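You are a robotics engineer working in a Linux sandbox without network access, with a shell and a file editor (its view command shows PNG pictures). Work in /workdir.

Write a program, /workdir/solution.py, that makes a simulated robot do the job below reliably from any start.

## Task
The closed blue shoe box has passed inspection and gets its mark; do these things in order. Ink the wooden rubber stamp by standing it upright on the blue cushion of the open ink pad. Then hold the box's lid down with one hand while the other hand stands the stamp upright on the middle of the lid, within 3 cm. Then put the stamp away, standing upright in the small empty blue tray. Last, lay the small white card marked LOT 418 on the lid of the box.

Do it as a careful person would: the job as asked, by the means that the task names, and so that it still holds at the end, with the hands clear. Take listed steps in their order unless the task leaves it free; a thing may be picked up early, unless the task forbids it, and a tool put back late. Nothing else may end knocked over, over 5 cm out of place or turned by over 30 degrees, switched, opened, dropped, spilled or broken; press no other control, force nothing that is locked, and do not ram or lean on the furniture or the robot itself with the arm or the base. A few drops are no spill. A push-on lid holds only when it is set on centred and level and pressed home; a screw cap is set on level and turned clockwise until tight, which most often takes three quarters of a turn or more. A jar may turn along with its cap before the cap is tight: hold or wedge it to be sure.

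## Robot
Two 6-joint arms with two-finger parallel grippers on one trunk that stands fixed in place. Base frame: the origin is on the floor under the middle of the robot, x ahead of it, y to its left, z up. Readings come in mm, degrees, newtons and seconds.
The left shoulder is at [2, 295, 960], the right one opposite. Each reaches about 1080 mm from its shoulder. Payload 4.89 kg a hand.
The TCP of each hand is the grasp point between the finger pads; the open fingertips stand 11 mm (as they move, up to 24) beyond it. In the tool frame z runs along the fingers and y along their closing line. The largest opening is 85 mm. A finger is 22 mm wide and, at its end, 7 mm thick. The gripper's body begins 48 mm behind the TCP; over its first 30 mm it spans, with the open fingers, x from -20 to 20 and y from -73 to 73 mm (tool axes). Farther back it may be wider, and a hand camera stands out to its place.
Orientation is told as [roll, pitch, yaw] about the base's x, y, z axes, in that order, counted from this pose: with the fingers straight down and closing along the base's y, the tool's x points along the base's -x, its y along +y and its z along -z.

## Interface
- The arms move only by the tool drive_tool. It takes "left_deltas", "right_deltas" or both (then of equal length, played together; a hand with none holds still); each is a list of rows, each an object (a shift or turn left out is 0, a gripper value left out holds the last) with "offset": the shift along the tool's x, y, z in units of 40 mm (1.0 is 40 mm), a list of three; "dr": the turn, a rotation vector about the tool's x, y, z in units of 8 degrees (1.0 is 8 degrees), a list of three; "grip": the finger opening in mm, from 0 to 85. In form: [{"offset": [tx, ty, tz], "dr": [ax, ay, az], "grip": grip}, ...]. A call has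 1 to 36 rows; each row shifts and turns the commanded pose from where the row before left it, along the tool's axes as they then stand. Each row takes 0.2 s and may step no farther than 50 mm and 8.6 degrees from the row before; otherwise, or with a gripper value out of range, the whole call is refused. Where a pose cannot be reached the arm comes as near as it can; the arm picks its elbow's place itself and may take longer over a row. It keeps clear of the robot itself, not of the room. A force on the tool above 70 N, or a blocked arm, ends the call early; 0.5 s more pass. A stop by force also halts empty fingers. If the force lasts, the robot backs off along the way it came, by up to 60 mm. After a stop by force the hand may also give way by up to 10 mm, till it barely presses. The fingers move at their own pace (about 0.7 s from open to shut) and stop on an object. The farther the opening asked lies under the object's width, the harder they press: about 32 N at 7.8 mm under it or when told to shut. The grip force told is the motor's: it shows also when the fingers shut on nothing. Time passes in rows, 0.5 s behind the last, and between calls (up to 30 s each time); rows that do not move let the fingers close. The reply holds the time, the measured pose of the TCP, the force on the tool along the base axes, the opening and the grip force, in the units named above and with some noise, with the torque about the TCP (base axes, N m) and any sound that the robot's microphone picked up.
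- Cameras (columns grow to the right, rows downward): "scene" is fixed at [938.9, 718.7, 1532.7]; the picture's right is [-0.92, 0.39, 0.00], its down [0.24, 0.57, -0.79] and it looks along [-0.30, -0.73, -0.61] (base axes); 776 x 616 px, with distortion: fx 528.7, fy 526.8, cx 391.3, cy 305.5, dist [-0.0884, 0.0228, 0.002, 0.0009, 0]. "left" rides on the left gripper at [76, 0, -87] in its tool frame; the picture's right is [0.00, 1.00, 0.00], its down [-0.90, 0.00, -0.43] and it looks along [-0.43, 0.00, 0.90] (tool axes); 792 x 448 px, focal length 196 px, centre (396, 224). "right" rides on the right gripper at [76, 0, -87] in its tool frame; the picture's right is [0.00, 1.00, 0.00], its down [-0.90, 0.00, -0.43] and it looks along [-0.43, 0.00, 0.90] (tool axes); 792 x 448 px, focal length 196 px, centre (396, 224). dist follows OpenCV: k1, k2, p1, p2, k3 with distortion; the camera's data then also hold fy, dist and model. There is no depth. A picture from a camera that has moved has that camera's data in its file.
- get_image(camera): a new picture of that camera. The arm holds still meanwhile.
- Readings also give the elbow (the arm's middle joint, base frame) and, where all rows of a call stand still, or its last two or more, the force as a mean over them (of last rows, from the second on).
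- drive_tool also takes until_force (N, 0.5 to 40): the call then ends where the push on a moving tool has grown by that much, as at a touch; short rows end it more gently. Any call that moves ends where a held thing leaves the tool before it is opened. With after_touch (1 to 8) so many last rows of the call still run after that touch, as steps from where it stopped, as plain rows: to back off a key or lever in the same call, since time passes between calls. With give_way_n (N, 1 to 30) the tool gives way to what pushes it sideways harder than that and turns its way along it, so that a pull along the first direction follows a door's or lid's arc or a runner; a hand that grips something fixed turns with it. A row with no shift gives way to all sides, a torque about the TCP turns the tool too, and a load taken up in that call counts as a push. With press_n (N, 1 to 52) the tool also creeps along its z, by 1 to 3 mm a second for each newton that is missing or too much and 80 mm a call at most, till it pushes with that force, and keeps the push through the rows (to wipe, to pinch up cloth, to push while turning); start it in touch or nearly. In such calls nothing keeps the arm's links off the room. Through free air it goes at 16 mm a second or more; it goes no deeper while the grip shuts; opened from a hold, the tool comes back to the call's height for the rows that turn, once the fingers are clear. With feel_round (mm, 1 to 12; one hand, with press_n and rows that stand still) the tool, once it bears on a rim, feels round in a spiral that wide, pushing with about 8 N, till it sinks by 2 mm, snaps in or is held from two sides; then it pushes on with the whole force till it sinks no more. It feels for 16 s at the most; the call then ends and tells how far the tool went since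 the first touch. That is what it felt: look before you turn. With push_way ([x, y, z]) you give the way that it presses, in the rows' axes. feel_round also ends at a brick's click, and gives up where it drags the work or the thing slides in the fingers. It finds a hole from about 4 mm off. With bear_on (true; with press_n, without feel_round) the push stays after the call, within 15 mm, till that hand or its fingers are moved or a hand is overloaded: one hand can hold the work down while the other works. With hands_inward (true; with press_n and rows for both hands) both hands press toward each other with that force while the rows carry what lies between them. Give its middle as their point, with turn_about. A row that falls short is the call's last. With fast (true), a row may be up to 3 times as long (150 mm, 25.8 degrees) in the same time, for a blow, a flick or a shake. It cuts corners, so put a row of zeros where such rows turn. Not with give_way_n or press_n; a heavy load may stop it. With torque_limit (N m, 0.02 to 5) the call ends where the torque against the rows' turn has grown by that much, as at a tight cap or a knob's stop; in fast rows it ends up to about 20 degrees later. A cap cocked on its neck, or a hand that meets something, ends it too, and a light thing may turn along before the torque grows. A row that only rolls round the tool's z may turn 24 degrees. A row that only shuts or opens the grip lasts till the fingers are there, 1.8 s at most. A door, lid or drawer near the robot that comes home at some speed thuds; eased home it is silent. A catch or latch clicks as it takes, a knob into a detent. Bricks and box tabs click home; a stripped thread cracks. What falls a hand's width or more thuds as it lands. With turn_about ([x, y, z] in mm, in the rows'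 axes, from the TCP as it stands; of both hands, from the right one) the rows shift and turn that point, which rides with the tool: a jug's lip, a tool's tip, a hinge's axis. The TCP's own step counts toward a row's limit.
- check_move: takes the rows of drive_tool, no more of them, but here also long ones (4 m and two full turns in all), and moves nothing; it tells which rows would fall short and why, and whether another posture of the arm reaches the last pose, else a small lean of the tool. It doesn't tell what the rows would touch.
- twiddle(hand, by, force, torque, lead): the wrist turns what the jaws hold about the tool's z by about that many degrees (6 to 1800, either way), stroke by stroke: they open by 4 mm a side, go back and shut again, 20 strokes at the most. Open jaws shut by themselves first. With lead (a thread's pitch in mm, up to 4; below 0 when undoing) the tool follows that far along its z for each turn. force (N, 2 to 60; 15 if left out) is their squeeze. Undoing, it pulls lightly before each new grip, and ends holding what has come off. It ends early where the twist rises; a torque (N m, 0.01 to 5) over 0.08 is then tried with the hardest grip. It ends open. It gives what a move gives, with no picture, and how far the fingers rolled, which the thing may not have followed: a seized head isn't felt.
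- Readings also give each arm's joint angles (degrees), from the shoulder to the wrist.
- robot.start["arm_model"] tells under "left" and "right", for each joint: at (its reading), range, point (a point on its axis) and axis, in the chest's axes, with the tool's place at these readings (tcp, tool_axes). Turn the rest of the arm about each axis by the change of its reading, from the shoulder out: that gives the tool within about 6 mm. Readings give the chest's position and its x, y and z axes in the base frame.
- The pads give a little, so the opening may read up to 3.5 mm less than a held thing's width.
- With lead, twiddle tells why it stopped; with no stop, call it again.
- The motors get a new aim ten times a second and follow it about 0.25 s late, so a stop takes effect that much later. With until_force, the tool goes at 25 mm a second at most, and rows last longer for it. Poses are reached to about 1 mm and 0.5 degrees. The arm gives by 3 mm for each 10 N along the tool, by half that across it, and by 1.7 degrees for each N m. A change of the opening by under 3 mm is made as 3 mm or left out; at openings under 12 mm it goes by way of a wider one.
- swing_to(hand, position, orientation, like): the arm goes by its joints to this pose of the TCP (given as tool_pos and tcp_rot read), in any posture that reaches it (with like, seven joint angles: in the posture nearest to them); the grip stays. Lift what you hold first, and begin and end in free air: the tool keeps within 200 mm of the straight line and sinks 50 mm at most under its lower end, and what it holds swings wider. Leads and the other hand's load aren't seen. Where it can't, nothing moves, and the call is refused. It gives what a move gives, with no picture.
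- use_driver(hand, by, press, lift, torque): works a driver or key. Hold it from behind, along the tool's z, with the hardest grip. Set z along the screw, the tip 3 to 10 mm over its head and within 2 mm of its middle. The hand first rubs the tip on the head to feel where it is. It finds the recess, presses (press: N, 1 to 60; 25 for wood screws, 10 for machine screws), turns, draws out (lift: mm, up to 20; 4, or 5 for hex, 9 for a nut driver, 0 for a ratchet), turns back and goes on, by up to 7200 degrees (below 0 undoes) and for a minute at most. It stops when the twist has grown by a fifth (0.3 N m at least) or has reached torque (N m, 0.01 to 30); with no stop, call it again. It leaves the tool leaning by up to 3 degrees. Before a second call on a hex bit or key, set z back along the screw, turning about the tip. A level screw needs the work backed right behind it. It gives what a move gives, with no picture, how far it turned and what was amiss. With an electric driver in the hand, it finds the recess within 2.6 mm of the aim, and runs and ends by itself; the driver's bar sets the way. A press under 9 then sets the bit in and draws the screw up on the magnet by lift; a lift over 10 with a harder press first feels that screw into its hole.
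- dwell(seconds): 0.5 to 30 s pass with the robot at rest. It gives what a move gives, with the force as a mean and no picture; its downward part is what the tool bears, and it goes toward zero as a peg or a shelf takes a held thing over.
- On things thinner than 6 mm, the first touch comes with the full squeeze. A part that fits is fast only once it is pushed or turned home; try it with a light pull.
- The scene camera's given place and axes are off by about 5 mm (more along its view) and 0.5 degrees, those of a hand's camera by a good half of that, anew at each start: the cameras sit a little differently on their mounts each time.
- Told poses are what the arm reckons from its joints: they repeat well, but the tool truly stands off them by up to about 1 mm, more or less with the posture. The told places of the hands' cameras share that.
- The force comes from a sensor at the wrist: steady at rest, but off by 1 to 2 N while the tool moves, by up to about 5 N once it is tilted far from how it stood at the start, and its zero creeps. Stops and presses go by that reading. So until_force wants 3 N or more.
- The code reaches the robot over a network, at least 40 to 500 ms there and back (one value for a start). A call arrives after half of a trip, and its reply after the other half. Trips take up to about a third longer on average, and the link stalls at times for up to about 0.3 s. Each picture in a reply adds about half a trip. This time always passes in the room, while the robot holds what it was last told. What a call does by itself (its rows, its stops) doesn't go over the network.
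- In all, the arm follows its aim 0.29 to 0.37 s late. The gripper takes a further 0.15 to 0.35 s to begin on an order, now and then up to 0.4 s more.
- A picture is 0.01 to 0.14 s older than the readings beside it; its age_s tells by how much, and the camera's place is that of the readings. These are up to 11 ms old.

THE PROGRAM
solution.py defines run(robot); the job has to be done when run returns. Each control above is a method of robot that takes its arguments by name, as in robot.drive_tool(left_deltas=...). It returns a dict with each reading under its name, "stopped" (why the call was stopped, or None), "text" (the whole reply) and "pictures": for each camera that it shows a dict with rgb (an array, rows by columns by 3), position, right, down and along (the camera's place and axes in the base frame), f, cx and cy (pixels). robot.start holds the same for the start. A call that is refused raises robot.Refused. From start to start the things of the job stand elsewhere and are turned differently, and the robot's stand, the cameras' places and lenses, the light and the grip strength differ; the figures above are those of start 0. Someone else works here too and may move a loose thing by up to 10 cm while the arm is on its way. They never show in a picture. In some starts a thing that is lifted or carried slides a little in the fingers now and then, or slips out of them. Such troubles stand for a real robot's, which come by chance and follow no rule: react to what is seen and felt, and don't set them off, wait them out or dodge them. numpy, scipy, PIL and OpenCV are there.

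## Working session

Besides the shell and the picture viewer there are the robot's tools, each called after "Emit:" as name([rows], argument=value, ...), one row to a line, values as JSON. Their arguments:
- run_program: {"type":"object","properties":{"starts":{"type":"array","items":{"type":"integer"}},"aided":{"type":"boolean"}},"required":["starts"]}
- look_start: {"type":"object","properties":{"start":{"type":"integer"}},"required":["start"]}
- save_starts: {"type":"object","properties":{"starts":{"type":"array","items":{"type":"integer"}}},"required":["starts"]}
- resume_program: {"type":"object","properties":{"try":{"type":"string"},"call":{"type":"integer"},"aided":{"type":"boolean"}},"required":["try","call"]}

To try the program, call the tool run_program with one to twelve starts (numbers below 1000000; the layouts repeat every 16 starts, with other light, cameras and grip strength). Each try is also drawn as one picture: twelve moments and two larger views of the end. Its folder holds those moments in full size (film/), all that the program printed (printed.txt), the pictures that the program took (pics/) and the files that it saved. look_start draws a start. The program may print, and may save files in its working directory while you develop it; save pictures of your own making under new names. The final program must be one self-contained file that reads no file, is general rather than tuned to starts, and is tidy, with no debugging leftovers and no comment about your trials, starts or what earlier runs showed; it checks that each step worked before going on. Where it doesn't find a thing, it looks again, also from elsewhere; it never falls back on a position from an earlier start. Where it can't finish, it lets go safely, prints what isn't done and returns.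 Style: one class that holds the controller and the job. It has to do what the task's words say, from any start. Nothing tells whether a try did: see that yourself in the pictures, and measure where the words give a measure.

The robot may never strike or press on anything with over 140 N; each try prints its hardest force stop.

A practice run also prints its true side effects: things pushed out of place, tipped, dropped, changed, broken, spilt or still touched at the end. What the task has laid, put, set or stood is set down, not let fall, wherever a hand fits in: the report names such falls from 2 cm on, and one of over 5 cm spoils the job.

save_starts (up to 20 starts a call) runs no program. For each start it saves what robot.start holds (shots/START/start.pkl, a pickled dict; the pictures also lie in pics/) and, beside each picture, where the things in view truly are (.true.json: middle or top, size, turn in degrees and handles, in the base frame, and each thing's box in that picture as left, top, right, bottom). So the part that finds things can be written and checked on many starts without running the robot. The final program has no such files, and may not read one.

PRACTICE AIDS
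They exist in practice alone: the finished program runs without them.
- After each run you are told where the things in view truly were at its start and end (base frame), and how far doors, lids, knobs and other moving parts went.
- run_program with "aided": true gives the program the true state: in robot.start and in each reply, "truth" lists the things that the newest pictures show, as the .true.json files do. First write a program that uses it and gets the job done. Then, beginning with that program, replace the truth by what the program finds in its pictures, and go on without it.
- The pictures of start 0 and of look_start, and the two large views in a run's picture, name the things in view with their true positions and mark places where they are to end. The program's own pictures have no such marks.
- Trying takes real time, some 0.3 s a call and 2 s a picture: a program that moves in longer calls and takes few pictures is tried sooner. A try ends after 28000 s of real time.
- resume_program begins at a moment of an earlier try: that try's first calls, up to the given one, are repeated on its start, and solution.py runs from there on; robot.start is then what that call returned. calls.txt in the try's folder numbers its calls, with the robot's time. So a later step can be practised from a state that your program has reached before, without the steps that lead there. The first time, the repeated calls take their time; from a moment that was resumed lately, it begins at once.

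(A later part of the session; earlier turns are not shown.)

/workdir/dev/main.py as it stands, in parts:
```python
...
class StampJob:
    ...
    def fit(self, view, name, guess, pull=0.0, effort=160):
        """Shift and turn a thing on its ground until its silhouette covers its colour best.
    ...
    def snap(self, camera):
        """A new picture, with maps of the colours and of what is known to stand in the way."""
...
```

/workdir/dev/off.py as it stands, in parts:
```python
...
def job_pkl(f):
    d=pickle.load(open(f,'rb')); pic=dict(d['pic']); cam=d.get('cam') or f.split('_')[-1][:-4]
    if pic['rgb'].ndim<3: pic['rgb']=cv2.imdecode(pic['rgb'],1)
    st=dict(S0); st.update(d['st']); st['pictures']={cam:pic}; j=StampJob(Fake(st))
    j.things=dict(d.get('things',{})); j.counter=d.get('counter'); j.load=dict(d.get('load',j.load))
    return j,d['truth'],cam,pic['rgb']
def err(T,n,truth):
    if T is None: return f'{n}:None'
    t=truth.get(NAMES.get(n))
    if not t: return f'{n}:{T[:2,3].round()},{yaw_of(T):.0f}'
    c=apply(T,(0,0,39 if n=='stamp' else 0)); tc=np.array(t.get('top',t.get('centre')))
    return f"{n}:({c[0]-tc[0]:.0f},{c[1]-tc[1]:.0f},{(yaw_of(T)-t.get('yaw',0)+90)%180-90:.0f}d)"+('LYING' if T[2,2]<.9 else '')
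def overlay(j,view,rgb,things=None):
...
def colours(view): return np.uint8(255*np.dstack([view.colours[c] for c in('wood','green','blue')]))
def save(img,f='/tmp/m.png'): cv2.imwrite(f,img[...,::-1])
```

```bash
cd /workdir; sed -n 870,1306p dev/main.py
```

```text
        """A rectangle of the card's size, lighter than all round it, within reach on a plane."""
        step = 2.0
        count = int((reach + 70.0) / step)
        ticks = step * np.arange(-count, count + 1)
        grid = np.stack([*np.meshgrid(ticks, ticks), np.zeros((len(ticks),) * 2)], axis=-1)
        flat = self.sample(view, view.white, apply(plane, grid)).astype(np.float32)
        known, flat = np.isfinite(flat).astype(np.float32), np.nan_to_num(flat)
        guesses = []
        for yaw in range(0, 180, 6):
            spin = cv2.getRotationMatrix2D((count, count), yaw, 1.0)
            image, weight = (cv2.warpAffine(layer, spin, flat.shape) for layer in (flat, known))
            sides = []
            for axis in (0, 1):
                band = (2, int(CARD[1 - axis] / step) - 4)[::1 - 2 * axis]
                share = cv2.blur(weight, band)
                mean = np.where(share > 0.35, cv2.blur(image, band) / (share + 1e-6), np.nan)
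                half = round(CARD[axis] / 2.0 / step)
                sides += [np.roll(mean, sign * (half - 2), 1 - axis) - np.roll(mean, sign * (half + 2), 1 - axis)
                          for sign in (1, -1)]
            scores = np.nan_to_num(np.min(sides, axis=0), nan=-1.0)
            row, column = np.unravel_index(scores.argmax(), scores.shape)
            guesses.append((scores[row, column], turned("z", yaw) @ frame((ticks[column], ticks[row], 0))))
        rim = outline(CARD, 0, 14).reshape(4, 14, 3)[:, 1:]
        outward = np.array([[0, 1, 0], [-1, 0, 0], [0, -1, 0], [1, 0, 0]])[:, None]

        def contrasts(pose):
            inner, outer = (self.sample(view, view.white, apply(pose, rim + off * outward)) for off in (-2.0, 2.0))
            steps = inner - outer
            return np.nansum(np.clip(steps, -0.5, 0.5), axis=1) / np.maximum(np.isfinite(steps).sum(axis=1), 5)

        best = 0.05, None
        for _, guess in sorted(guesses, key=lambda guess: -guess[0])[:3]:
            def pose_at(values):
                return plane @ guess @ turned("z", values[2], (values[0], values[1], 0))

            pose = pose_at(minimize(lambda values: -contrasts(pose_at(values)).sum(), np.zeros(3), method="Nelder-Mead",
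                                    options={"initial_simplex": np.vstack([np.zeros(3), 2.0 * np.eye(3)]),
                                             "xatol": 0.1, "fatol": 1e-3}).x)
            if contrasts(pose).min() > best[0] and np.linalg.norm(pose[:3, 3] - plane[:3, 3]) < reach:
                best = contrasts(pose).min(), pose
        return best[1]

    # ------------------------------------------------------------------ pictures

    def snap(self, camera):
        """A new picture, with maps of the colours and of what is known to stand in the way."""
        picture = self.note(self.robot.get_image(camera=camera))["pictures"][camera]
        lens = np.array([[picture["f"], 0, picture["cx"]],
                         [0, picture.get("fy", picture["f"]), picture["cy"]], [0, 0, 1.0]])
        rgb = np.asarray(picture["rgb"])
        if "dist" in picture:
            rgb = cv2.undistort(rgb, lens, np.asarray(picture["dist"], float))
        rgb = cv2.GaussianBlur(rgb.astype(np.float32), (0, 0), 0.6)
        top = rgb.max(axis=2)
        grey = (rgb.min(axis=2) > 0.7 * top) & (top > 70) & (top < 240)
        if grey.sum() > 2000:
            rgb *= np.median(rgb[grey].mean(axis=1, keepdims=True) / rgb[grey], axis=0)
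        red, green, blue = np.moveaxis(rgb, 2, 0)

        def above(value, threshold, softness):
            return np.clip(0.5 + (value - threshold) / (2.0 * softness), 0.0, 1.0)

        greenness = (green - np.maximum(red, blue)) / (green + 8.0)
        redness = (red - green) / (red + 8.0)
        colours = {
            "blue": above((blue - np.maximum(red, green)) / (blue + 8.0), 0.25, 0.08),
            "green": above(greenness, 0.12, 0.04) * above(-greenness, -0.36, 0.04),
            "wood": (above((red - blue) / (red + 12.0), 0.3, 0.12) * above(-redness, -0.48, 0.04)
                     * above((red - green) / (np.abs(red - blue) + 4.0), 0.3, 0.06))}
        place = np.asarray(picture["position"], float)
        matrix = lens @ np.array([picture["right"], picture["down"], picture["along"]])
        view = SimpleNamespace(place=place, matrix=np.column_stack([matrix, -matrix @ place]), colours=colours,
                               light=np.log(red + 10.0), white=np.log(rgb.min(axis=2) + 40.0),
                               stamp=cv2.dilate((colours["wood"] > 0.5).astype(np.uint8), np.ones((5, 5))) > 0)
        view.arms, view.depth = self.blockers(view, top.shape, 14.0 if camera == "scene" else 3.0)
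        return view

    def blockers(self, view, shape, slack):
        """Per pixel, the distance to the arms with their load, and to those or the box."""
        rows, columns = np.mgrid[1:shape[0]:3, 1:shape[1]:3]
        rays = np.stack([columns, rows, np.ones_like(rows)], axis=-1) @ np.linalg.inv(view.matrix[:, :3]).T
        rays /= np.linalg.norm(rays, axis=-1, keepdims=True)
        arms = np.full(rows.shape, np.inf)
        for *centre, radius in np.vstack([self.current_balls(hand) for hand in HANDS]):
            offset = centre - view.place
            distance = np.linalg.norm(offset)
            if distance > radius + slack + 15.0 and radius > 1.0:
                hit = rays @ offset > np.sqrt(distance ** 2 - (radius + slack) ** 2)
                arms[hit] = np.minimum(arms[hit], distance - radius)
        depth = arms
        if "box" in self.things:
            box = self.things["box"] @ frame(BOX[2] / 2.0 * UP)
            origin, ways = local(box, view.place), rays @ box[:3, :3] + 1e-9
            ends = [(sign * np.divide(BOX, 2) - origin) / ways for sign in (-1, 1)]
            enter, leave = np.minimum(*ends).max(axis=-1), np.maximum(*ends).min(axis=-1)
            depth = np.minimum(arms, np.where((enter < leave) & (enter > 0), enter, np.inf))
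        return [cv2.resize(layer, shape[::-1], interpolation=cv2.INTER_NEAREST) for layer in (arms, depth)]

    @staticmethod
    def project(view, points):
        rays = points @ view.matrix[:, :3].T + view.matrix[:, 3]
        return np.where(rays[..., 2:] > 15.0, rays[..., :2] / np.maximum(rays[..., 2:], 15.0), -1e4)

    @staticmethod
    def on_plane(view, pixel, height):
        ray = np.linalg.solve(view.matrix[:, :3], (*pixel, 1.0))
        return view.place + ray * (height - view.place[2]) / min(ray[2], -1e-6)

    def sample(self, view, image, points):
        """A picture's values at points in space; NaN where they are hidden or out of it."""
        pixels = np.moveaxis(self.project(view, points)[..., ::-1], -1, 0)
        values = map_coordinates(image, pixels, order=1, cval=np.nan)
        free = map_coordinates(view.depth, pixels, order=0) > np.linalg.norm(points - view.place, axis=-1) - 8.0
        return np.where(free, values, np.nan)

    # ------------------------------------------------------------------ the room

    def obstacles(self):
        """Name, middle pose and size of the blocks that stand for what must not be hit."""
        def block(name, pose, size, offset=(0.0, 0.0)):
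            return name, pose @ frame((*offset, size[2] / 2.0)), size

        blocks = [block("counter", moved(self.counter, -COUNTER * UP), (700, 3000, COUNTER), (350, 0)),
                  block("back", self.counter, (200, 3000, 290), (625, 0))]
        sizes = {"box": BOX, "tray": TRAY, "pad": (110, 72, CUSHION[2]), "stamp": (62, 34, 78)}
        blocks += [block(name, self.things[name], size) for name, size in sizes.items() if name in self.things]
        if "pad" in self.things:
            blocks += [block("pad", self.things["pad"], (110, 72, 10), (0, side * 72)) for side in (-1, 1)]
        if "detector" in self.things:
            plate = frame(self.things["detector"][:3, 3], self.counter[:3, :3])
            blocks.append(block("detector", plate, (PLATE[0] + 120, PLATE[1] + 30, PLATE[2] + 8), (-45, 0)))
            blocks.append(block("detector", plate, (50, PLATE[1] + 10, 112)))
        else:
            blocks.append(block("detector", self.counter, (400, 500, 112), (200, 690)))
        return blocks

    def ground(self, place):
        """The height of whatever one would stand something on at a place."""
        for name, size in (("box", BOX), ("pad", CUSHION), ("tray", TRAY)):
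            if name in self.things and np.all(np.abs(local(self.things[name], place)[:2]) < np.divide(size[:2], 2)):
                return COUNTER + STANDING_HEIGHT[name]
        return COUNTER

    def free_spots(self, radius):
        """Bare places on the counter between the arms, with a cost for each."""
        spots = [self.counter @ frame((depth, along, 0))
                 for depth, along in product(range(90, 300, 40), range(-120, 330, 40))]
        room = [min(self.room_gap(np.array([[*spot[:2, 3], COUNTER, 0.0]]), ("counter", "stamp")),
                    apart(spot, self.things["card"])[0] - 60.0 if "card" in self.things else np.inf)
                for spot in spots]
        costs = [3.0 * max(0.0, radius + 30.0 - gap) + 0.2 * np.hypot(spot[0, 3] - 700.0, spot[1, 3])
                 for spot, gap in zip(spots, room)]
        return sorted(zip(spots, costs), key=lambda pair: pair[1])[:5]

    def room_gap(self, balls, ignore=()):
        """The least distance from balls (x, y, z, radius) to the obstacles."""
        least = np.inf
        for name, pose, size in self.obstacles():
            if name not in ignore:
                beyond = np.abs(local(pose, balls[:, :3])) - np.divide(size, 2)
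                distances = np.linalg.norm(np.maximum(beyond, 0), axis=1) + np.minimum(beyond.max(axis=1), 0)
                least = min(least, (distances - balls[:, 3]).min())
        return least

    def ball_gap(self, balls, pose, others):
        others = self.placed(pose, others)
        return (cdist(balls[:, :3], others[:, :3]) - balls[:, 3:] - others[:, 3]).min()

    def gap(self, hand, poses, opening, ignore=(), flip=1):
        """The least clearance of an arm and its load at these tool poses; -inf if out of reach."""
        joints = self.solve(hand, np.array(poses), flip)
        if not np.isfinite(joints).all():
            return -np.inf
        balls = np.vstack([self.balls(hand, pose, q, opening, "load" not in ignore and "stamp" not in ignore)
                           for pose, q in zip(poses, joints)])
        least = self.room_gap(balls, ignore)
        if "other arm" not in ignore:
            least = min(least, self.ball_gap(balls, frame(), self.current_balls(OTHER[hand])) - ARM_GAP)
        return least

    # ------------------------------------------------------------------ the arms' geometry

    def read_arm_model(self):
        """Link lengths and joint ranges of the left arm; the right one is its mirror image."""
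        model = self.robot.start["arm_model"]["left"]
        base, shoulder, _, elbow, wrist_1, wrist_2, wrist_3 = np.array(model["point"])
        across = np.array(model["axis"][1])
        centre = wrist_2 + (wrist_3 - wrist_2) @ model["axis"][5] * np.array(model["axis"][5])
        self.base = base + self.robot.start["chest position"]
        self.upper_arm = np.linalg.norm(np.cross(elbow - shoulder, across))
        self.forearm = np.linalg.norm(np.cross(wrist_1 - elbow, across))
        self.shoulder_offset, self.wrist_offset = (base - shoulder) @ across, (base - wrist_2) @ across
        self.wrist_length, self.tool_length = np.linalg.norm([centre - wrist_2, centre - model["tcp"]], axis=1)
        self.ranges = np.delete(model["range"], 2, axis=0)

    @staticmethod
    def mirrored(hand, poses):
        mirror = np.diag([1.0, SIDE[hand], 1.0, 1.0])
        return mirror @ poses @ mirror

    def solve(self, hand, poses, flip):
        """Joint angles for tool poses, elbow up, wrist flipped (-1) or not (1); NaN out of reach."""
        def dot(one, two):
            return np.sum(one * two, axis=-1, keepdims=True)

        poses = self.mirrored(hand, poses)
        tool_x, tool_z = poses[..., :3, 0], poses[..., :3, 2]
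        centre = poses[..., :3, 3] - self.tool_length * tool_z - self.base
        x, y = centre[..., :1], centre[..., 1:2]
        with np.errstate(invalid="ignore", divide="ignore"):
            heading = np.arctan2(y, x) + np.arcsin(self.wrist_offset / np.hypot(x, y))
            ahead = np.concatenate([np.cos(heading), np.sin(heading), 0 * heading], axis=-1)
            across = np.cross(UP, ahead)
            bend = flip * np.arccos(-dot(tool_z, across))
            pitch = np.arctan2(flip * dot(tool_z, ahead), -flip * dot(tool_z, UP))
            link = np.cos(pitch) * ahead + np.sin(pitch) * UP
            out, rise = (dot(centre - self.wrist_length * link, way) for way in (ahead, UP))
            elbow = np.arccos((out ** 2 + rise ** 2 - self.upper_arm ** 2 - self.forearm ** 2)
                              / (2.0 * self.upper_arm * self.forearm))
        shoulder = np.arctan2(out, rise) - np.arctan2(self.forearm * np.sin(elbow),
                                                      self.upper_arm + self.forearm * np.cos(elbow))
        roll = np.arctan2(dot(tool_x, np.cross(tool_z, link)), -dot(tool_x, link))
        joints = np.degrees(np.concatenate([-heading, shoulder, elbow, pitch + shoulder + elbow, bend, roll], axis=-1))
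        joints[..., 3] = (joints[..., 3] - self.ranges[3, 0]) % 360.0 + self.ranges[3, 0]
        allowed = np.all((joints > self.ranges[:, 0] + 1.0) & (joints < self.ranges[:, 1] - 1.0), axis=-1)
        return np.where(allowed[..., None], joints, np.nan)

    def links(self, hand, joints):
        """The tool pose at these joint angles, and balls that wrap the arm up to the flange."""
        turn, shoulder, elbow, wrist, bend, roll = np.radians(joints)
        ahead, across = np.array([[np.cos(turn), -np.sin(turn), 0], [np.sin(turn), np.cos(turn), 0]])
        pitch = wrist - shoulder - elbow
        middle = self.base + self.upper_arm * (np.sin(shoulder) * ahead + np.cos(shoulder) * UP)
        wrist_1 = middle + self.forearm * (np.sin(shoulder + elbow) * ahead + np.cos(shoulder + elbow) * UP)
        wrist_2 = wrist_1 - self.wrist_offset * across
        link = np.cos(pitch) * ahead + np.sin(pitch) * UP
        centre = wrist_2 + self.wrist_length * link
        tool_z = np.sin(bend) * (np.sin(pitch) * ahead - np.cos(pitch) * UP) - np.cos(bend) * across
        tool_x = np.sin(roll) * np.cross(tool_z, link) - np.cos(roll) * link
        pose = frame(centre + self.tool_length * tool_z, np.column_stack([tool_x, np.cross(tool_z, tool_x), tool_z]))
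        inward = self.shoulder_offset * across
        tubes = ((self.base - inward, middle - inward, 58, 7), (middle - 1.2 * inward, middle, 62, 3),
                 (middle - 7 * across, wrist_1 - 7 * across, 44, 9), (wrist_1 + 22 * across, wrist_2, 43, 4),
                 (wrist_2 - 25 * link, centre, 43, 4), (centre - 25 * tool_z, centre + 40 * tool_z, 43, 3))
        balls = np.vstack([np.linspace((*start, radius), (*end, radius), count) for start, end, radius, count in tubes])
        return self.mirrored(hand, pose), balls * (1.0, SIDE[hand], 1.0, 1.0)

    def hand_balls(self, pose, opening):
        """Balls that wrap the gripper and its camera."""
        tip, half = TIP - 13.0 * (opening / 85.0) ** 2, opening / 2.0
        finger = np.array([(6, half + 3, tip - 5, 5.5), (5, half + 5, tip - 15, 7.5), (5, half + 8, tip - 27, 9),
                           (8, half + 20, tip - 39, 12), (10, 0.65 * half + 19, -38 - 0.1 * half, 12),
                           (10, 0.3 * half + 16, -57, 13), (6, 42 + 0.55 * half, -43 - 0.3 * half, 12),
                           (6, 52 + 0.2 * half, -65 - 0.5 * half, 13)])
        body = [(0, -22, -78, 28), (0, 22, -78, 28), (0, 0, -115, 42), (0, 0, -155, 42), (82, -10, -98, 20),
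                (82, 10, -98, 20), (55, 0, -116, 14), (-44, -10, -98, 27), (-44, 10, -98, 27)]
        return self.placed(pose, np.vstack([finger * (x, y, 1, 1) for x, y in product((1, -1), (1, -1))] + [body]))

    def balls(self, hand, pose, joints, opening, loaded=True):
        parts = [self.hand_balls(pose, opening), self.links(hand, joints)[1]]
        if loaded and self.load[hand]:
            name, in_hand = self.load[hand]
            parts.append(self.placed(pose @ in_hand, STAMP_BALLS if name == "stamp" else CARD_BALLS))
        return np.vstack(parts)

    def current_balls(self, hand):
        return self.balls(hand, self.pose(hand), self.joints(hand), self.opening(hand))

    @staticmethod
    def placed(pose, balls):
        return np.column_stack([apply(pose, balls[:, :3]), balls[:, 3]])

    def strain(self, joints):
        """A cost that grows toward a stretched elbow, a singular wrist and the joints' ends."""
        spare = np.minimum(joints - self.ranges[:, 0], self.ranges[:, 1] - joints).min(axis=-1)
        elbow, bend = joints[..., 2], np.abs(np.abs(joints[..., 4]) - 90.0)
        cost = np.maximum(0.0, 40.0 - elbow) + np.maximum(0.0, bend - 35.0) + 2.0 * np.maximum(0.0, 10.0 - spare)
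        return np.where((elbow > 12.0) & (bend < 70.0) & (spare > 3.0), cost, np.inf)

    @staticmethod
    def cheapest(costs):
        """The indices of the finite costs, in rising order."""
        order = np.argsort(costs)
        return order[np.isfinite(costs[order])]

    # ------------------------------------------------------------------ readings

    def note(self, reply):
        self.readings.update(reply)
        return reply

    def pose(self, hand):
        turn = Rotation.from_euler("xyz", self.readings[f"{hand}_tcp_rot"], degrees=True)
        return frame(self.readings[f"{hand}_tool_pos"], turn.as_matrix() @ FINGERS_DOWN)

    def joints(self, hand):
        return np.delete(self.readings[f"{hand}_joint angles"], 2)

    def flip(self, hand):
        return 1 if self.joints(hand)[4] > 0 else -1

    def opening(self, hand):
        return self.readings[f"{hand}_opening"]

    def force(self, hand):
        return np.array(self.readings[f"{hand}_wrist_force"])

    def holds(self, hand, name):
        """Whether a hand has this load; one that has left the fingers is forgotten."""
        if self.load[hand] and self.load[hand][0] == "stamp" and self.opening(hand) < 8.0:
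            self.load[hand] = None
        return bool(self.load[hand]) and self.load[hand][0] == name

    # ------------------------------------------------------------------ moves

    def park(self, hand, flip=1):
        """Bring a hand to its own side, high above the floor in front of the counter."""
        rest = {1: moved(aimed(0, 0, 0), (440, 300 * SIDE[hand], 1210)),
                -1: moved(aimed(0, 70, 90), (540, 280 * SIDE[hand], 1180))}
        if self.flip(hand) == flip == 1 and abs(self.joints(hand)[5]) > 90:
            rest[1] = moved(aimed(0, 20, 180) @ turned("z", np.sign(self.joints(hand)[5]) * SIDE[hand] * 50),
                            (500, 300 * SIDE[hand], 1210))
        if apart(self.pose(hand), rest[self.flip(hand)])[0] > 20:
            self.travel(hand, rest[self.flip(hand)], flip=self.flip(hand))
        if self.flip(hand) != flip:
            goal = rest[flip]
            self.note(self.robot.swing_to(
                hand=hand, position=goal[:3, 3].tolist(), like=np.insert(self.solve(hand, goal, flip), 2, 0).tolist(),
                orientation=Rotation.from_matrix(goal[:3, :3] @ FINGERS_DOWN).as_euler("xyz", degrees=True).tolist()))

    def travel(self, hand, goal, opening=None, flip=1):
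        """Go to a pose by a free way."""
        if self.flip(hand) != flip:
            self.park(hand, flip)
        if opening is not None and abs(opening - self.opening(hand)) > 4:
            self.set_fingers(hand, opening)
        path = self.route(hand, goal, flip)
        if path is None:
            raise RuntimeError(f"no free way for the {hand} hand")
        self.follow(hand, path)

    def route(self, hand, goal, flip):
        """The lowest free path to a pose: direct, or up, across and down. None if there is none."""
        start, opening = self.pose(hand), self.opening(hand)
        step = 22.0 if self.load[hand] else 40.0
        ends = [self.gap(hand, [pose], opening, flip=flip) for pose in (start, goal)]
        if not np.isfinite(ends[1]):
            return None
        need = min(MARGIN, *ends) - 2.0
        level = max(start[2, 3], goal[2, 3])
        tops = [-np.inf] + [level + lift for lift in (0, 25, 60, 110, 170, 240)]
        for inward, top in product((0.0, 100.0, 200.0), tops):
            over = [self.raised(hand, pose, max(0.0, top - pose[2, 3]), inward, flip) for pose in (start, goal)]
            for across in (self.straight(*over, step), self.swept(hand, *over, step, flip)):
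                if across is None:
                    continue
                path = self.straight(start, over[0], step) + across + self.straight(over[1], goal, step)
                joints = self.solve(hand, np.array([start] + path), flip)
                if np.abs(np.diff(joints, axis=0)).max(initial=0.0) < 25.0 and (
                        not path or self.gap(hand, path, opening, flip=flip) > need):
                    return path
        return None

    def raised(self, hand, pose, lift, inward=0.0, flip=1):
        """A pose lifted, and drawn toward the arm's base as far as that takes."""
        home = (self.base * (1.0, SIDE[hand], 1.0) - pose[:3, 3]) * (1, 1, 0)
        for pull in np.arange(inward, 300.0, 5.0):
            higher = moved(pose, lift * UP + pull * home / np.linalg.norm(home))
            if lift == pull == 0 or self.solve(hand, higher, flip)[2] > 12.0:
                return higher
        return pose

    @staticmethod
    def shares(rows):
        """Shares of a way for rows that start and end softly, at most 1 / rows apart."""
        count = int(np.ceil(1.3 * rows)) + (rows > 0.3)
        speeds = np.minimum(1.0, np.minimum(np.arange(count) + 1, count - np.arange(count)) / (0.2 * count + 1))
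        return np.cumsum(speeds) / speeds.sum()

    def straight(self, start, end, step, turn=7.0):
        distance, angle = apart(start, end)
        if distance < 0.05 and angle < 0.05:
            return []
        return [between(start, end, share) for share in self.shares(max(distance / step, angle / turn))]

    def swept(self, hand, start, end, step, flip):
        """The path along which all joints turn evenly."""
        first, last = self.solve(hand, np.array([start, end]), flip)
        if not np.isfinite(first + last).all():
            return None
        probes = [self.links(hand, joints)[0] for joints in np.linspace(first, last, 9)]
        distance, angle = 8 * np.max([apart(*pair) for pair in zip(probes, probes[1:])], axis=0)
        return [self.links(hand, first + share * (last - first))[0]
                for share in self.shares(max(distance / step, angle / 7.0, 1.0))]

    def glide(self, hand, goal, step=20.0):
        self.follow(hand, self.straight(self.pose(hand), goal, step))

    def feel(self, hand, goal, force=3.0):
        """Creep toward a pose; True if something was touched on the way."""
        return self.follow(hand, self.straight(self.pose(hand), goal, 4.0), until_force=force)

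    def touch_down(self, hand, tool, slack):
        """Lower the tool until it bears on something, which must be within slack of the pose."""
        self.glide(hand, moved(tool, (slack + 4.0) * UP), step=12)
        touched = self.feel(hand, moved(tool, -slack * UP))
        if not touched or self.pose(hand)[2, 3] > tool[2, 3] + slack:
            self.glide(hand, self.raised(hand, tool, 40.0), step=12)
            raise RuntimeError(f"the {hand} hand met no support at the expected height")

    def press(self, hand, force, path, **options):
        """Follow a path while pushing straight down."""
        self.follow(hand, path, press_n=force, push_way=(-self.pose(hand)[2, :3]).tolist(), **options)

    def set_fingers(self, hand, opening):
        self.note(self.robot.drive_tool(**{f"{hand}_deltas": [{"grip": float(opening)}, {}]}))

    def follow(self, hand, path, openings=None, **options):
        """Drive through tool poses; True if a touch ended the move, as until_force asks."""
        for first in range(0, len(path), 36):
            rows, before = [], self.pose(hand)
            for index, pose in enumerate(path[first:first + 36], first):
                change, before = np.linalg.inv(before) @ pose, pose
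                rows.append({"offset": (change[:3, 3] / 40.0).tolist(),
                             "dr": (Rotation.from_matrix(change[:3, :3]).as_rotvec(degrees=True) / 8.0).tolist()})
                if openings is not None:
                    rows[-1]["grip"] = float(openings[index])
            stopped = self.note(self.robot.drive_tool(**{f"{hand}_deltas": rows}, **options))["stopped"]
            if stopped and "as much as was asked" in stopped:
                return True
            if stopped:
                raise RuntimeError(stopped)
        return False


def run(robot):
    StampJob(robot).run()
```

```bash
cd /workdir; cat dev/tail.py dev/off.py dev/log.sh dev/mont.py; ls runs runs/004*; dev/log.sh 004 | cut -c1-220
```

```text
# ---- development logging only
import pickle as _pk, time as _tm, traceback as _tb
class _Spy:
    def __init__(s, robot):
        s._r=robot; s.start=robot.start; s.Refused=robot.Refused; s.n=0; s.job=None; s.truth={}
        for t in robot.start.get('truth',[]): s.truth[t['name']]=t
    def __getattr__(s, name):
        def call(**kw):
            rep=getattr(s._r,name)(**kw); s.n+=1
            for t in rep.get('truth',[]) or []: s.truth[t['name']]=t
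            if name=='get_image':
                cam=kw['camera']; P=dict(rep['pictures'][cam]); P['rgb']=cv2.imencode('.png',P['rgb'])[1]
                _pk.dump({'cam':cam,'pic':P,'st':{k:v for k,v in rep.items() if k not in('pictures','text')},'truth':dict(s.truth),'fresh':[t['name'] for t in rep.get('truth',[]) or []],'things':dict(s.job.things),'counter':s.job.counter,'load':dict(s.job.load)},open(f'c{s.n:03d}_{cam}.pkl','wb'))
            hands=[h for h in HANDS if h+'_deltas' in kw or kw.get('hand')==h]
            who='/'.join(f.name for f in _tb.extract_stack()[:-1] if f.name not in('<lambda>','persist','run','follow','snap','<module>','<genexpr>','call','main','wrapped','_run_module_as_main','_run_code','stand_stamp','lay_card','transfer'))[-40:]
            extra=''.join(f" {h[0]} {len(kw.get(h+'_deltas',[]))}r p{rep[h+'_tool_pos']} F{rep[h+'_wrist_force']} o{rep[h+'_opening']} q{np.delete(rep[h+'_joint angles'],2).round().astype(int).tolist()}" for h in hands)
            print(f"#{s.n} t{rep.get('t')} {who} {kw.get('camera','')}{extra} {(rep.get('stopped') or '')[:150]}", *[l for l in rep['text'].split('\n') if 'sound' in l or 'heard' in l or 'short' in l])
            return rep
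        return call
_NAMES={'box':'box lid','tray':'sachet tray','pad':'ink pad','stamp':'rubber stamp','card':'inspection card'}
def _err(job,names):
    out=[]
    for n in names:
        t=job.robot.truth.get(_NAMES.get(n))
        if n in job.things and t:
            T=job.things[n]; c=apply(T,(0,0,39 if n=='stamp' else 0)); tc=np.array(t.get('top',t.get('centre')))
            out.append(f"{n} d({c[0]-tc[0]:.0f},{c[1]-tc[1]:.0f},{(yaw_of(T)-t.get('yaw',0)+90)%180-90:.0f}deg)"+(f" true{t['centre']} tilt{t.get('tilt')} up{T[2,2]:.1f}" if n in('stamp','card') else ''))
        elif n in job.things: out.append(f"{n} {job.things[n][:3,3].round()} {yaw_of(job.things[n]):.0f}")
    return '; '.join(out)
def run(robot):
    spy=_Spy(robot); job=StampJob(spy); spy.job=job
    def wrap(name,after):
        f=getattr(job,name)
        def wrapped(*a,**k):
            t0=_tm.process_time(); r=f(*a,**k); print('    ',name,f'{_tm.process_time()-t0:.1f}s',after(r)); return r
        setattr(job,name,wrapped)
    wrap('look',lambda r:_err(job,r))
    wrap('find_card',lambda r:_err(job,['card'])+f' edge {job.counter[0,3]:.1f} {yaw_of(job.counter):.1f} over {job.overhang(job.things["card"]):.1f}')
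    wrap('plan_transfer',lambda r:(r[0],r[2],Rotation.from_matrix(r[1][:3,:3]).as_euler('ZYZ',degrees=True).round().tolist()))
    wrap('plan_slide',lambda r:(r[0],r[2].round()))
    job.run()
import sys, pickle, time, json, numpy as np, cv2
sys.path.insert(0,'/workdir/dev')
from main import *
import kin
NAMES={'box':'box lid','tray':'sachet tray','pad':'ink pad','stamp':'rubber stamp','card':'inspection card'}
class Fake:
    Refused=KeyError
    def __init__(s,start): s.start=start; s.pics=start.get('pictures',{})
    def get_image(s,camera): return {'pictures':s.pics}
S0=pickle.load(open('/workdir/shots/0/start.pkl','rb'))
def job_start(s):
    st=pickle.load(open(f'/workdir/shots/{s}/start.pkl','rb')); return StampJob(Fake(st)),kin.truth(s)
def job_pkl(f):
    d=pickle.load(open(f,'rb')); pic=dict(d['pic']); cam=d.get('cam') or f.split('_')[-1][:-4]
    if pic['rgb'].ndim<3: pic['rgb']=cv2.imdecode(pic['rgb'],1)
    st=dict(S0); st.update(d['st']); st['pictures']={cam:pic}; j=StampJob(Fake(st))
    j.things=dict(d.get('things',{})); j.counter=d.get('counter'); j.load=dict(d.get('load',j.load))
    return j,d['truth'],cam,pic['rgb']
def err(T,n,truth):
    if T is None: return f'{n}:None'
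    t=truth.get(NAMES.get(n))
    if not t: return f'{n}:{T[:2,3].round()},{yaw_of(T):.0f}'
    c=apply(T,(0,0,39 if n=='stamp' else 0)); tc=np.array(t.get('top',t.get('centre')))
    return f"{n}:({c[0]-tc[0]:.0f},{c[1]-tc[1]:.0f},{(yaw_of(T)-t.get('yaw',0)+90)%180-90:.0f}d)"+('LYING' if T[2,2]<.9 else '')
def overlay(j,view,rgb,things=None):
    im=rgb.copy(); im[np.isfinite(view.arms)]=im[np.isfinite(view.arms)]//2+np.uint8([50,0,0])
    for n,T in (things or j.things).items():
        if n=='card':
            cv2.polylines(im,[np.int32(j.project(view,apply(T,outline(CARD,0,1))))],True,(255,0,255)); continue
        m=j.draw(np.zeros(im.shape[:2],np.uint8),view.matrix,n,T); cv2.drawContours(im,cv2.findContours(m,cv2.RETR_LIST,cv2.CHAIN_APPROX_NONE)[0],-1,(255,255,0))
    if j.counter is not None:
        p=j.project(view,apply(j.counter,np.linspace((0,-600,0),(0,600,0),30))); cv2.polylines(im,[np.int32(p[p[:,0]>-5000])],False,(0,255,255))
    return im
def colours(view): return np.uint8(255*np.dstack([view.colours[c] for c in('wood','green','blue')]))
def save(img,f='/tmp/m.png'): cv2.imwrite(f,img[...,::-1])
#!/bin/bash
# usage: log.sh run from to
sed -E 's#(_run_)?module_as_main/_run_code/##; s#stand_stamp/##; s#transfer/##; s/ tNone//; s/stopped in row ([0-9]+).*as much as was asked.*/TOUCH\1/; s/, /,/g' /workdir/runs/$1*/printed.txt | sed -n "${2:-1},${3:-9999}p" | cut -c1-${4:-200}
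import sys
from PIL import Image
cols=int(sys.argv[1]); sc=float(sys.argv[2]); fs=sys.argv[3:]
ims=[Image.open(f).convert('RGB') for f in fs]; ims=[i.resize((int(i.width*sc),int(i.height*sc)),Image.LANCZOS) if sc!=1 else i for i in ims]
w=max(i.width for i in ims); h=max(i.height for i in ims)
W=Image.new('RGB',(w*cols,h*((len(ims)+cols-1)//cols)))
for k,i in enumerate(ims): W.paste(i,((k%cols)*w,(k//cols)*h))
W.save('/tmp/m.png')
runs:
002_start0
003_start0
004_start0

runs/004_start0:
c001_left.pkl
c003_left.pkl
c005_right.pkl
c006_scene.pkl
c008_right.pkl
c012_left.pkl
c015_left.pkl
c023_left.pkl
c025_left.pkl
c028_left.pkl
c032_left.pkl
c033_right.pkl
c036_left.pkl
c037_right.pkl
c042_left.pkl
c044_left.pkl
c047_right.pkl
c052_left.pkl
c055_left.pkl
c059_left.pkl
c061_left.pkl
c064_left.pkl
c069_left.pkl
c072_left.pkl
c073_left.pkl
c074_right.pkl
c076_left.pkl
c079_left.pkl
c080_left.pkl
c081_left.pkl
c082_left.pkl
c083_left.pkl
c084_left.pkl
calls.txt
film
film.png
pics
printed.txt
solution.py
#1 survey left 
#2 t6.1 survey/viewpoints  l 22r p[788.0,244.7,1158.0] F[0.5,0.2,0.6] o85.1 q[-6,27,60,92,60,100] 
#3 survey/look left 
     look 0.5s tray d(4,0,-90deg); pad d(25,-29,-0deg); stamp d(5,1,4deg) true[894.0,282.0,899.0] tilt0 up1.0
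#4 t12.4 survey/viewpoints  r 22r p[786.8,-44.5,1156.9] F[-0.6,0.4,1.9] o85.1 q[10,35,50,99,63,118] 
#5 survey/look right 
     look 0.2s tray d(-4,2,-90deg); pad d(21,-30,-1deg); stamp d(-3,3,15deg) true[894.0,282.0,899.0] tilt0 up1.0
#6 un_survey/search_places scene 
#7 t16.4 survey/viewpoints  r 9r p[757.2,-284.4,1190.2] F[-0.4,0.0,0.9] o85.1 q[-3,26,53,83,81,117] 
#8 survey/look right 
     look 0.1s box d(-3,1,0deg)
     plan_transfer 0.2s ('left','pad',[-50.0,150.0,180.0])
#9 t20.2 un_park/travel  r 10r p[499.5,-298.6,1210.5] F[-0.9,-0.5,0.3] o85.1 q[-2,-18,102,104,89,128] 
#10 t21.9 _run_code/pick_stamp/travel/set_fingers  l 2r p[788.0,244.8,1158.1] F[0.2,0.5,0.3] o62.4 q[-6,27,60,92,60,100] 
#11 t24.4 ule_as_main/_run_code/pick_stamp/travel  l 8r p[868.9,312.3,983.1] F[0.0,0.2,0.3] o62.4 q[-9,37,74,127,64,124] 
#12 _main/_run_code/pick_stamp/confirm/look left 
     look 0.1s tray d(1,2,-89deg); pad d(24,-27,0deg); stamp d(4,2,-1deg) true[894.0,282.0,899.0] tilt0 up1.0
#13 t26.7 dule_as_main/_run_code/pick_stamp/glide  l 4r p[884.2,298.2,956.5] F[0.0,0.8,0.0] o62.4 q[-8,40,72,129,65,126] 
#14 t28.8 dule_as_main/_run_code/pick_stamp/glide  l 6r p[897.7,284.1,921.9] F[0.2,0.8,0.4] o62.4 q[-7,44,70,132,66,127] 
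#15 _main/_run_code/pick_stamp/confirm/look left 
     look 0.1s tray d(2,1,-90deg); pad d(25,-27,0deg); stamp d(3,1,-2deg) true[894.0,282.0,899.0] tilt0 up1.0
#16 t31.3 s_main/_run_code/pick_stamp/set_fingers  l 2r p[897.6,284.2,922.1] F[0.3,0.5,0.4] o30.5 q[-7,44,70,132,66,127] 
#17 t33.2 dule_as_main/_run_code/pick_stamp/glide  l 5r p[897.6,284.1,946.7] F[0.1,1.0,-1.2] o30.5 q[-7,43,69,129,66,127] 
inking the stamp: the pad is out of reach in this grip
#18 t38.6 as_main/_run_code/empty_hands/carry_stamp/travel  l 22r p[717.5,0.5,945.4] F[0.4,0.6,0.3] o30.5 q[15,34,83,133,64,123] 
#19 t39.7 un_code/empty_hands/carry_stamp/touch_down/glide  l 1r p[718.0,1.7,942.2] F[0.4,0.3,0.0] o30.5 q[15,34,84,134,64,122] 
#20 t42.3 run_code/empty_hands/carry_stamp/touch_down/feel  l 13r p[717.7,0.7,922.7] F[0.7,0.2,1.7] o30.5 q[15,36,85,137,64,123] TOUCH9
#21 t44.2 _code/empty_hands/carry_stamp/let_go/set_fingers  l 2r p[717.6,0.6,922.7] F[1.1,0.4,0.8] o61.9 q[15,36,85,137,64,123] 
#22 t46.7 n/_run_code/empty_hands/carry_stamp/let_go/glide  l 8r p[708.6,34.6,983.4] F[0.6,0.5,0.6] o61.9 q[12,29,85,129,64,120] 
#23 e_as_main/_run_code/empty_hands/carry_stamp/look left 
     look 0.1s box d(5,-4,1deg); pad d(23,-29,0deg); stamp d(2,0,-1deg) true[718.0,1.0,900.0] tilt0 up1.0
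     plan_transfer 0.9s ('left','pad',[-100.0,145.0,-180.0])
#24 t50.4 ule_as_main/_run_code/pick_stamp/travel  l 6r p[726.8,40.9,979.3] F[0.6,0.2,1.7] o61.9 q[9,36,73,108,55,89] 
#25 _main/_run_code/pick_stamp/confirm/look left 
     look 0.1s box d(3,-5,2deg); pad d(23,-30,0deg); stamp d(3,-1,-1deg) true[718.0,1.0,900.0] tilt0 up1.0
#26 t52.5 dule_as_main/_run_code/pick_stamp/glide  l 3r p[724.7,22.6,954.7] F[1.0,0.3,1.5] o61.9 q[10,38,74,111,55,90] 
#27 t54.6 dule_as_main/_run_code/pick_stamp/glide  l 6r p[721.2,-0.1,921.7] F[1.0,0.5,1.4] o61.9 q[12,40,75,116,55,92] 
#28 _main/_run_code/pick_stamp/confirm/look left 
     look 0.1s box d(3,-6,0deg); pad d(23,-30,0deg); stamp d(2,-1,-1deg) true[718.0,1.0,900.0] tilt0 up1.0
#29 t57.1 s_main/_run_code/pick_stamp/set_fingers  l 2r p[721.1,-0.2,922.1] F[1.0,0.6,1.3] o30.5 q[12,40,75,116,55,92] 
#30 t59.0 dule_as_main/_run_code/pick_stamp/glide  l 5r p[720.7,-0.2,946.7] F[0.9,0.1,0.4] o30.5 q[12,39,73,114,55,92] 
#31 t63.2 le_as_main/_run_code/carry_stamp/travel  l 16r p[965.2,56.9,960.9] F[-0.2,0.2,-0.7] o30.5 q[10,58,43,133,75,157] 
#32 main/_run_code/carry_stamp/unmoved/look left 
     look 0.1s box d(0,-0,0deg)
#33 main/_run_code/carry_stamp/unmoved/look right 
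     look 0.1s box d(1,1,0deg)
#34 t65.6 /_run_code/carry_stamp/touch_down/glide  l 2r p[964.0,56.7,956.3] F[0.0,0.2,-0.3] o30.5 q[10,58,43,134,74,156] 
#35 t68.4 n/_run_code/carry_stamp/touch_down/feel  l 13r p[964.2,56.9,935.3] F[0.3,0.7,0.5] o30.5 q[10,59,45,136,74,156] TOUCH10
#36 main/_run_code/carry_stamp/unmoved/look left 
     look 0.1s 
#37 main/_run_code/carry_stamp/unmoved/look right 
     look 0.1s box d(2,2,1deg)
#38 t71.5 ule_as_main/_run_code/carry_stamp/press  l 5r p[964.0,56.9,935.2] F[-1.3,0.9,4.7] o30.5 q[10,59,45,136,74,156] 
#39 t72.6 ule_as_main/_run_code/carry_stamp/glide  l 1r p[964.0,57.0,935.2] F[-1.2,1.1,3.5] o30.5 q[10,59,45,136,74,156] 
#40 t74.5 run_code/carry_stamp/let_go/set_fingers  l 2r p[964.0,57.1,933.3] F[-0.1,0.8,-0.2] o61.9 q[10,59,45,137,75,157] 
#41 t77.0 main/_run_code/carry_stamp/let_go/glide  l 8r p[932.3,81.5,990.4] F[0.5,1.0,-0.6] o61.9 q[9,50,54,136,74,156] 
#42 dule_as_main/_run_code/carry_stamp/look left 
     look 0.1s box d(-1,-1,1deg); pad d(24,-27,-0deg); stamp d(2,1,-1deg) true[964.0,58.0,913.0] tilt0 up1.0
done: inking the stamp
     plan_transfer 0.1s ('left','box',[-30.0,145.0,180.0])
#43 t79.2 ule_as_main/_run_code/pick_stamp/travel  l 3r p[930.6,77.9,993.4] F[-0.1,1.0,-0.8] o61.9 q[10,50,54,138,79,164] 
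#44 _main/_run_code/pick_stamp/confirm/look left 
     look 0.1s box d(-2,-2,0deg); pad d(23,-28,0deg); stamp d(2,1,-3deg) true[964.0,58.0,913.0] tilt0 up1.0
#45 t82.6 /pick_stamp/hold_lid/travel/set_fingers  r 2r p[499.8,-298.6,1210.6] F[-0.9,-0.2,0.9] o0.0 q[-2,-18,102,104,89,128] 
#46 t85.5 in/_run_code/pick_stamp/hold_lid/travel  r 10r p[694.0,-377.3,1063.9] F[-0.8,0.2,1.1] o0.0 q[-8,18,80,98,90,142] 
#47 n_code/pick_stamp/hold_lid/confirm/look right 
     look 0.1s box d(-3,3,-0deg)
#48 t88.2 de/pick_stamp/hold_lid/touch_down/glide  r 6r p[693.6,-376.9,1026.9] F[0.1,-0.6,1.0] o0.0 q[-8,19,84,104,90,142] 
#49 t90.4 ode/pick_stamp/hold_lid/touch_down/feel  r 8r p[693.4,-376.7,1013.7] F[-0.3,-0.6,1.8] o0.0 q[-8,20,86,106,90,142] TOUCH7
#50 t92.5 ain/_run_code/pick_stamp/hold_lid/press  r 6r p[693.4,-376.7,1013.6] F[-0.9,-0.2,7.4] o0.0 q[-8,20,86,106,90,142] 
#51 t93.9 un_code/pick_stamp/hold_lid/lid_is_held  
#52 _main/_run_code/pick_stamp/confirm/look left 
     look 0.1s box d(-2,-1,0deg); pad d(23,-28,0deg); stamp d(3,2,-2deg) true[964.0,58.0,913.0] tilt0 up1.0
#53 t96.0 dule_as_main/_run_code/pick_stamp/glide  l 3r p[945.8,71.0,968.5] F[0.1,0.8,-0.3] o61.9 q[11,54,51,138,79,164] 
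#54 t98.1 dule_as_main/_run_code/pick_stamp/glide  l 6r p[966.3,59.1,935.5] F[-0.1,0.8,-0.3] o61.9 q[11,59,45,138,79,164] 
#55 _main/_run_code/pick_stamp/confirm/look left 
     look 0.1s pad d(23,-28,0deg); stamp d(2,1,-2deg) true[964.0,58.0,913.0] tilt0 up1.0
#56 t100.7 s_main/_run_code/pick_stamp/set_fingers  l 2r p[966.8,59.0,935.9] F[-0.1,0.9,-0.1] o30.5 q[11,59,45,138,79,164] 
#57 t102.5 dule_as_main/_run_code/pick_stamp/glide  l 5r p[966.4,59.0,961.6] F[0.1,1.3,-1.0] o30.5 q[11,58,44,135,79,164] 
#58 t109.7 le_as_main/_run_code/carry_stamp/travel  l 31r p[753.8,-245.0,1075.0] F[0.5,0.8,0.2] o30.5 q[33,53,37,123,78,163] 
#59 main/_run_code/carry_stamp/unmoved/look left 
     look 0.1s box d(3,5,1deg); pad d(25,-29,0deg)
#60 t111.6 le_as_main/_run_code/carry_stamp/travel  l 2r p[758.4,-239.3,1076.2] F[0.1,0.7,0.0] o30.5 q[32,52,38,123,78,163] 
#61 main/_run_code/carry_stamp/unmoved/look left 
     look 0.1s box d(-0,5,1deg); pad d(25,-29,0deg)
#62 t113.5 /_run_code/carry_stamp/touch_down/glide  l 2r p[758.0,-238.8,1071.9] F[0.1,0.5,-0.1] o30.5 q[32,52,38,124,79,164] 
#63 t116.1 n/_run_code/carry_stamp/touch_down/feel  l 13r p[757.7,-238.8,1051.4] F[0.5,0.6,0.3] o30.5 q[32,52,41,127,79,164] TOUCH9
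#64 main/_run_code/carry_stamp/unmoved/look left 
     look 0.1s box d(1,4,0deg); pad d(25,-29,0deg)
#65 t118.6 ule_as_main/_run_code/carry_stamp/press  l 5r p[758.0,-238.8,1051.4] F[-0.4,1.0,6.0] o30.5 q[32,52,41,128,78,164] 
#66 t119.7 ule_as_main/_run_code/carry_stamp/glide  l 1r p[758.0,-238.5,1051.4] F[0.7,0.5,3.8] o30.5 q[32,52,41,127,78,163] 
#67 t121.6 run_code/carry_stamp/let_go/set_fingers  l 2r p[758.8,-238.8,1049.5] F[-0.1,0.8,0.8] o61.9 q[32,53,41,127,78,163] 
#68 t124.1 main/_run_code/carry_stamp/let_go/glide  l 8r p[734.1,-206.4,1106.7] F[0.6,0.8,0.8] o61.9 q[31,44,48,125,78,162] 
#69 dule_as_main/_run_code/carry_stamp/look left 
     look 0.1s box d(0,4,1deg); pad d(25,-28,1deg); stamp d(3,2,-4deg) true[757.0,-237.0,1028.0] tilt0 up1.0
#70 t126.2 _main/_run_code/carry_stamp/lid_is_held  
done: stamping the lid
     plan_transfer 0.0s ('left','tray',[-60.0,145.0,180.0])
#71 t127.7 ule_as_main/_run_code/pick_stamp/travel  l 3r p[739.0,-200.3,1108.6] F[0.4,0.2,0.0] o61.9 q[30,45,46,122,73,154] 
#72 _main/_run_code/pick_stamp/confirm/look left 
     look 0.5s box d(1,3,0deg); pad d(27,-28,0deg)
putting the stamp away: the stamp is not where it was seen
#73 survey/look left 
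     look 0.5s box d(1,4,1deg); pad d(27,-28,1deg)
#74 survey/look right 
     look 0.1s box d(-3,1,1deg)
#75 t133.8 survey/viewpoints  l 13r p[743.3,147.3,1179.8] F[-0.1,0.0,-0.4] o61.9 q[9,22,66,105,83,160] 
#76 survey/look left 
     look 0.5s box d(4,7,2deg); tray d(3,5,-90deg); pad d(25,-27,1deg); detector [884. 621. 860.] 179; stamp d(-13,-249,-35deg) true[757.0,-237.0,1028.0] tilt0 up0.0
#77 t136.9 release_lid/glide  r 6r p[693.6,-376.7,1059.7] F[-0.3,-0.6,0.6] o0.0 q[-8,18,81,99,90,142] 
#78 t139.8 release_lid/park/travel  r 10r p[499.2,-301.0,1210.4] F[-0.3,0.0,1.1] o0.0 q[-2,-18,102,104,89,127] 
putting the stamp away: no grip on the stamp is in reach
#79 survey/look left 
     look 0.5s box d(4,7,1deg); tray d(3,5,-89deg); pad d(24,-27,0deg); stamp d(-9,-248,-5deg) true[757.0,-237.0,1028.0] tilt0 up0.0
putting the stamp away: no grip on the stamp is in reach
#80 survey/look left 
     look 0.4s box d(3,7,1deg); tray d(3,5,-90deg); pad d(24,-27,-0deg); stamp d(-10,-248,-5deg) true[757.0,-237.0,1028.0] tilt0 up0.0
putting the stamp away: no grip on the stamp is in reach
#81 survey/look left 
     look 0.4s box d(3,6,1deg); tray d(3,5,-90deg); pad d(24,-27,-0deg); stamp d(-9,-248,-5deg) true[757.0,-237.0,1028.0] tilt0 up0.0
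putting the stamp away: no grip on the stamp is in reach
#82 survey/look left 
     look 0.4s box d(4,5,1deg); tray d(3,5,-90deg); pad d(24,-27,0deg); stamp d(-10,-248,-4deg) true[757.0,-237.0,1028.0] tilt0 up0.0
putting the stamp away: no grip on the stamp is in reach
#83 survey/look left 
     look 0.4s box d(2,7,1deg); tray d(3,6,-90deg); pad d(24,-27,0deg); stamp d(-13,-249,-18deg) true[757.0,-237.0,1028.0] tilt0 up0.0
putting the stamp away: no grip on the stamp is in reach
#84 survey/look left 
     look 0.4s box d(3,9,2deg); tray d(2,5,-89deg); pad d(24,-27,0deg); stamp d(-14,-248,-35deg) true[757.0,-237.0,1028.0] tilt0 up0.0
putting the stamp away: no grip on the stamp is in reach
#85 t177.1 clear_away/park/travel  l 11r p[499.1,299.1,1209.1] F[0.1,0.3,-0.6] o61.9 q[-2,-18,103,105,89,128] 
not done: putting the stamp away,laying the card on the lid
```

```bash
cd /workdir; cat > /tmp/a.py <<'E'
from off import *
ims=[]
for f in ['c069_left','c072_left','c076_left','c032_left']:
    j,t,cam,rgb=job_pkl(f'/workdir/runs/004_start0/{f}.pkl'); v=j.snap(cam)
    if 'stamp' in j.things:
        r=j.fit(v,'stamp',j.things['stamp'],pull=1.0); print(f,r.match,r.seen,err(r.pose,'stamp',t))
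    ims.append(np.hstack([overlay(j,v,rgb),colours(v)]))
save(np.vstack(ims))
E
cd dev; python /tmp/a.py
```

```text
Traceback (most recent call last):
  File "/tmp/a.py", line 1, in <module>
    from off import *
ModuleNotFoundError: No module named 'off'
```

View /tmp/m.png

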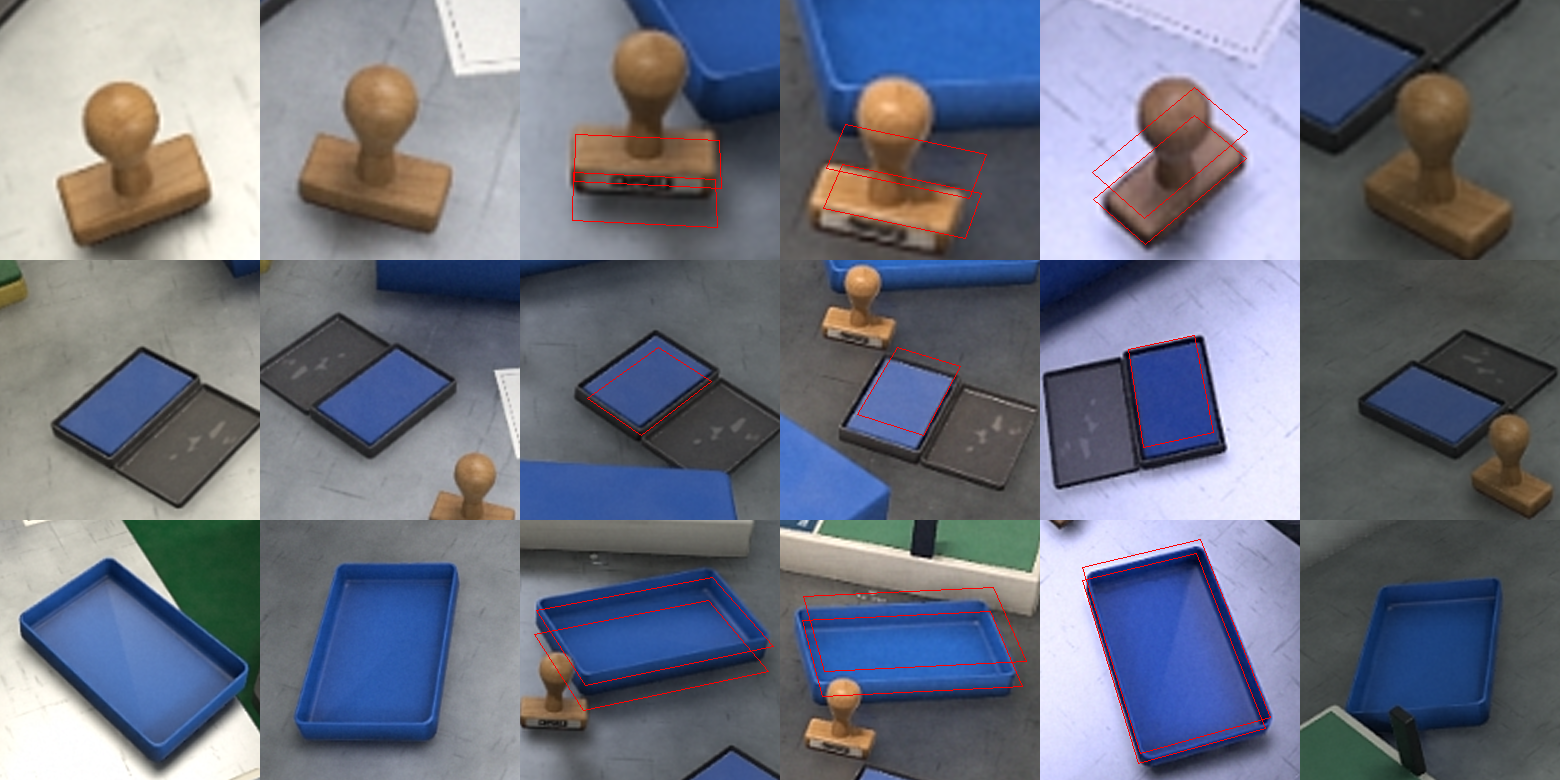

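```bash
cd /workdir/dev; cat > /workdir/dev/py <<'E'
#!/bin/bash
PYTHONPATH=/workdir/dev exec python "$@"
E
chmod +x py; ./py /tmp/a.py
```

```text
Traceback (most recent call last):
  File "/tmp/a.py", line 1, in <module>
    from off import *
  File "/workdir/dev/off.py", line 1, in <module>
    import sys, pickle, time, json, numpy as np, cv2
ModuleNotFoundError: No module named 'cv2'
```

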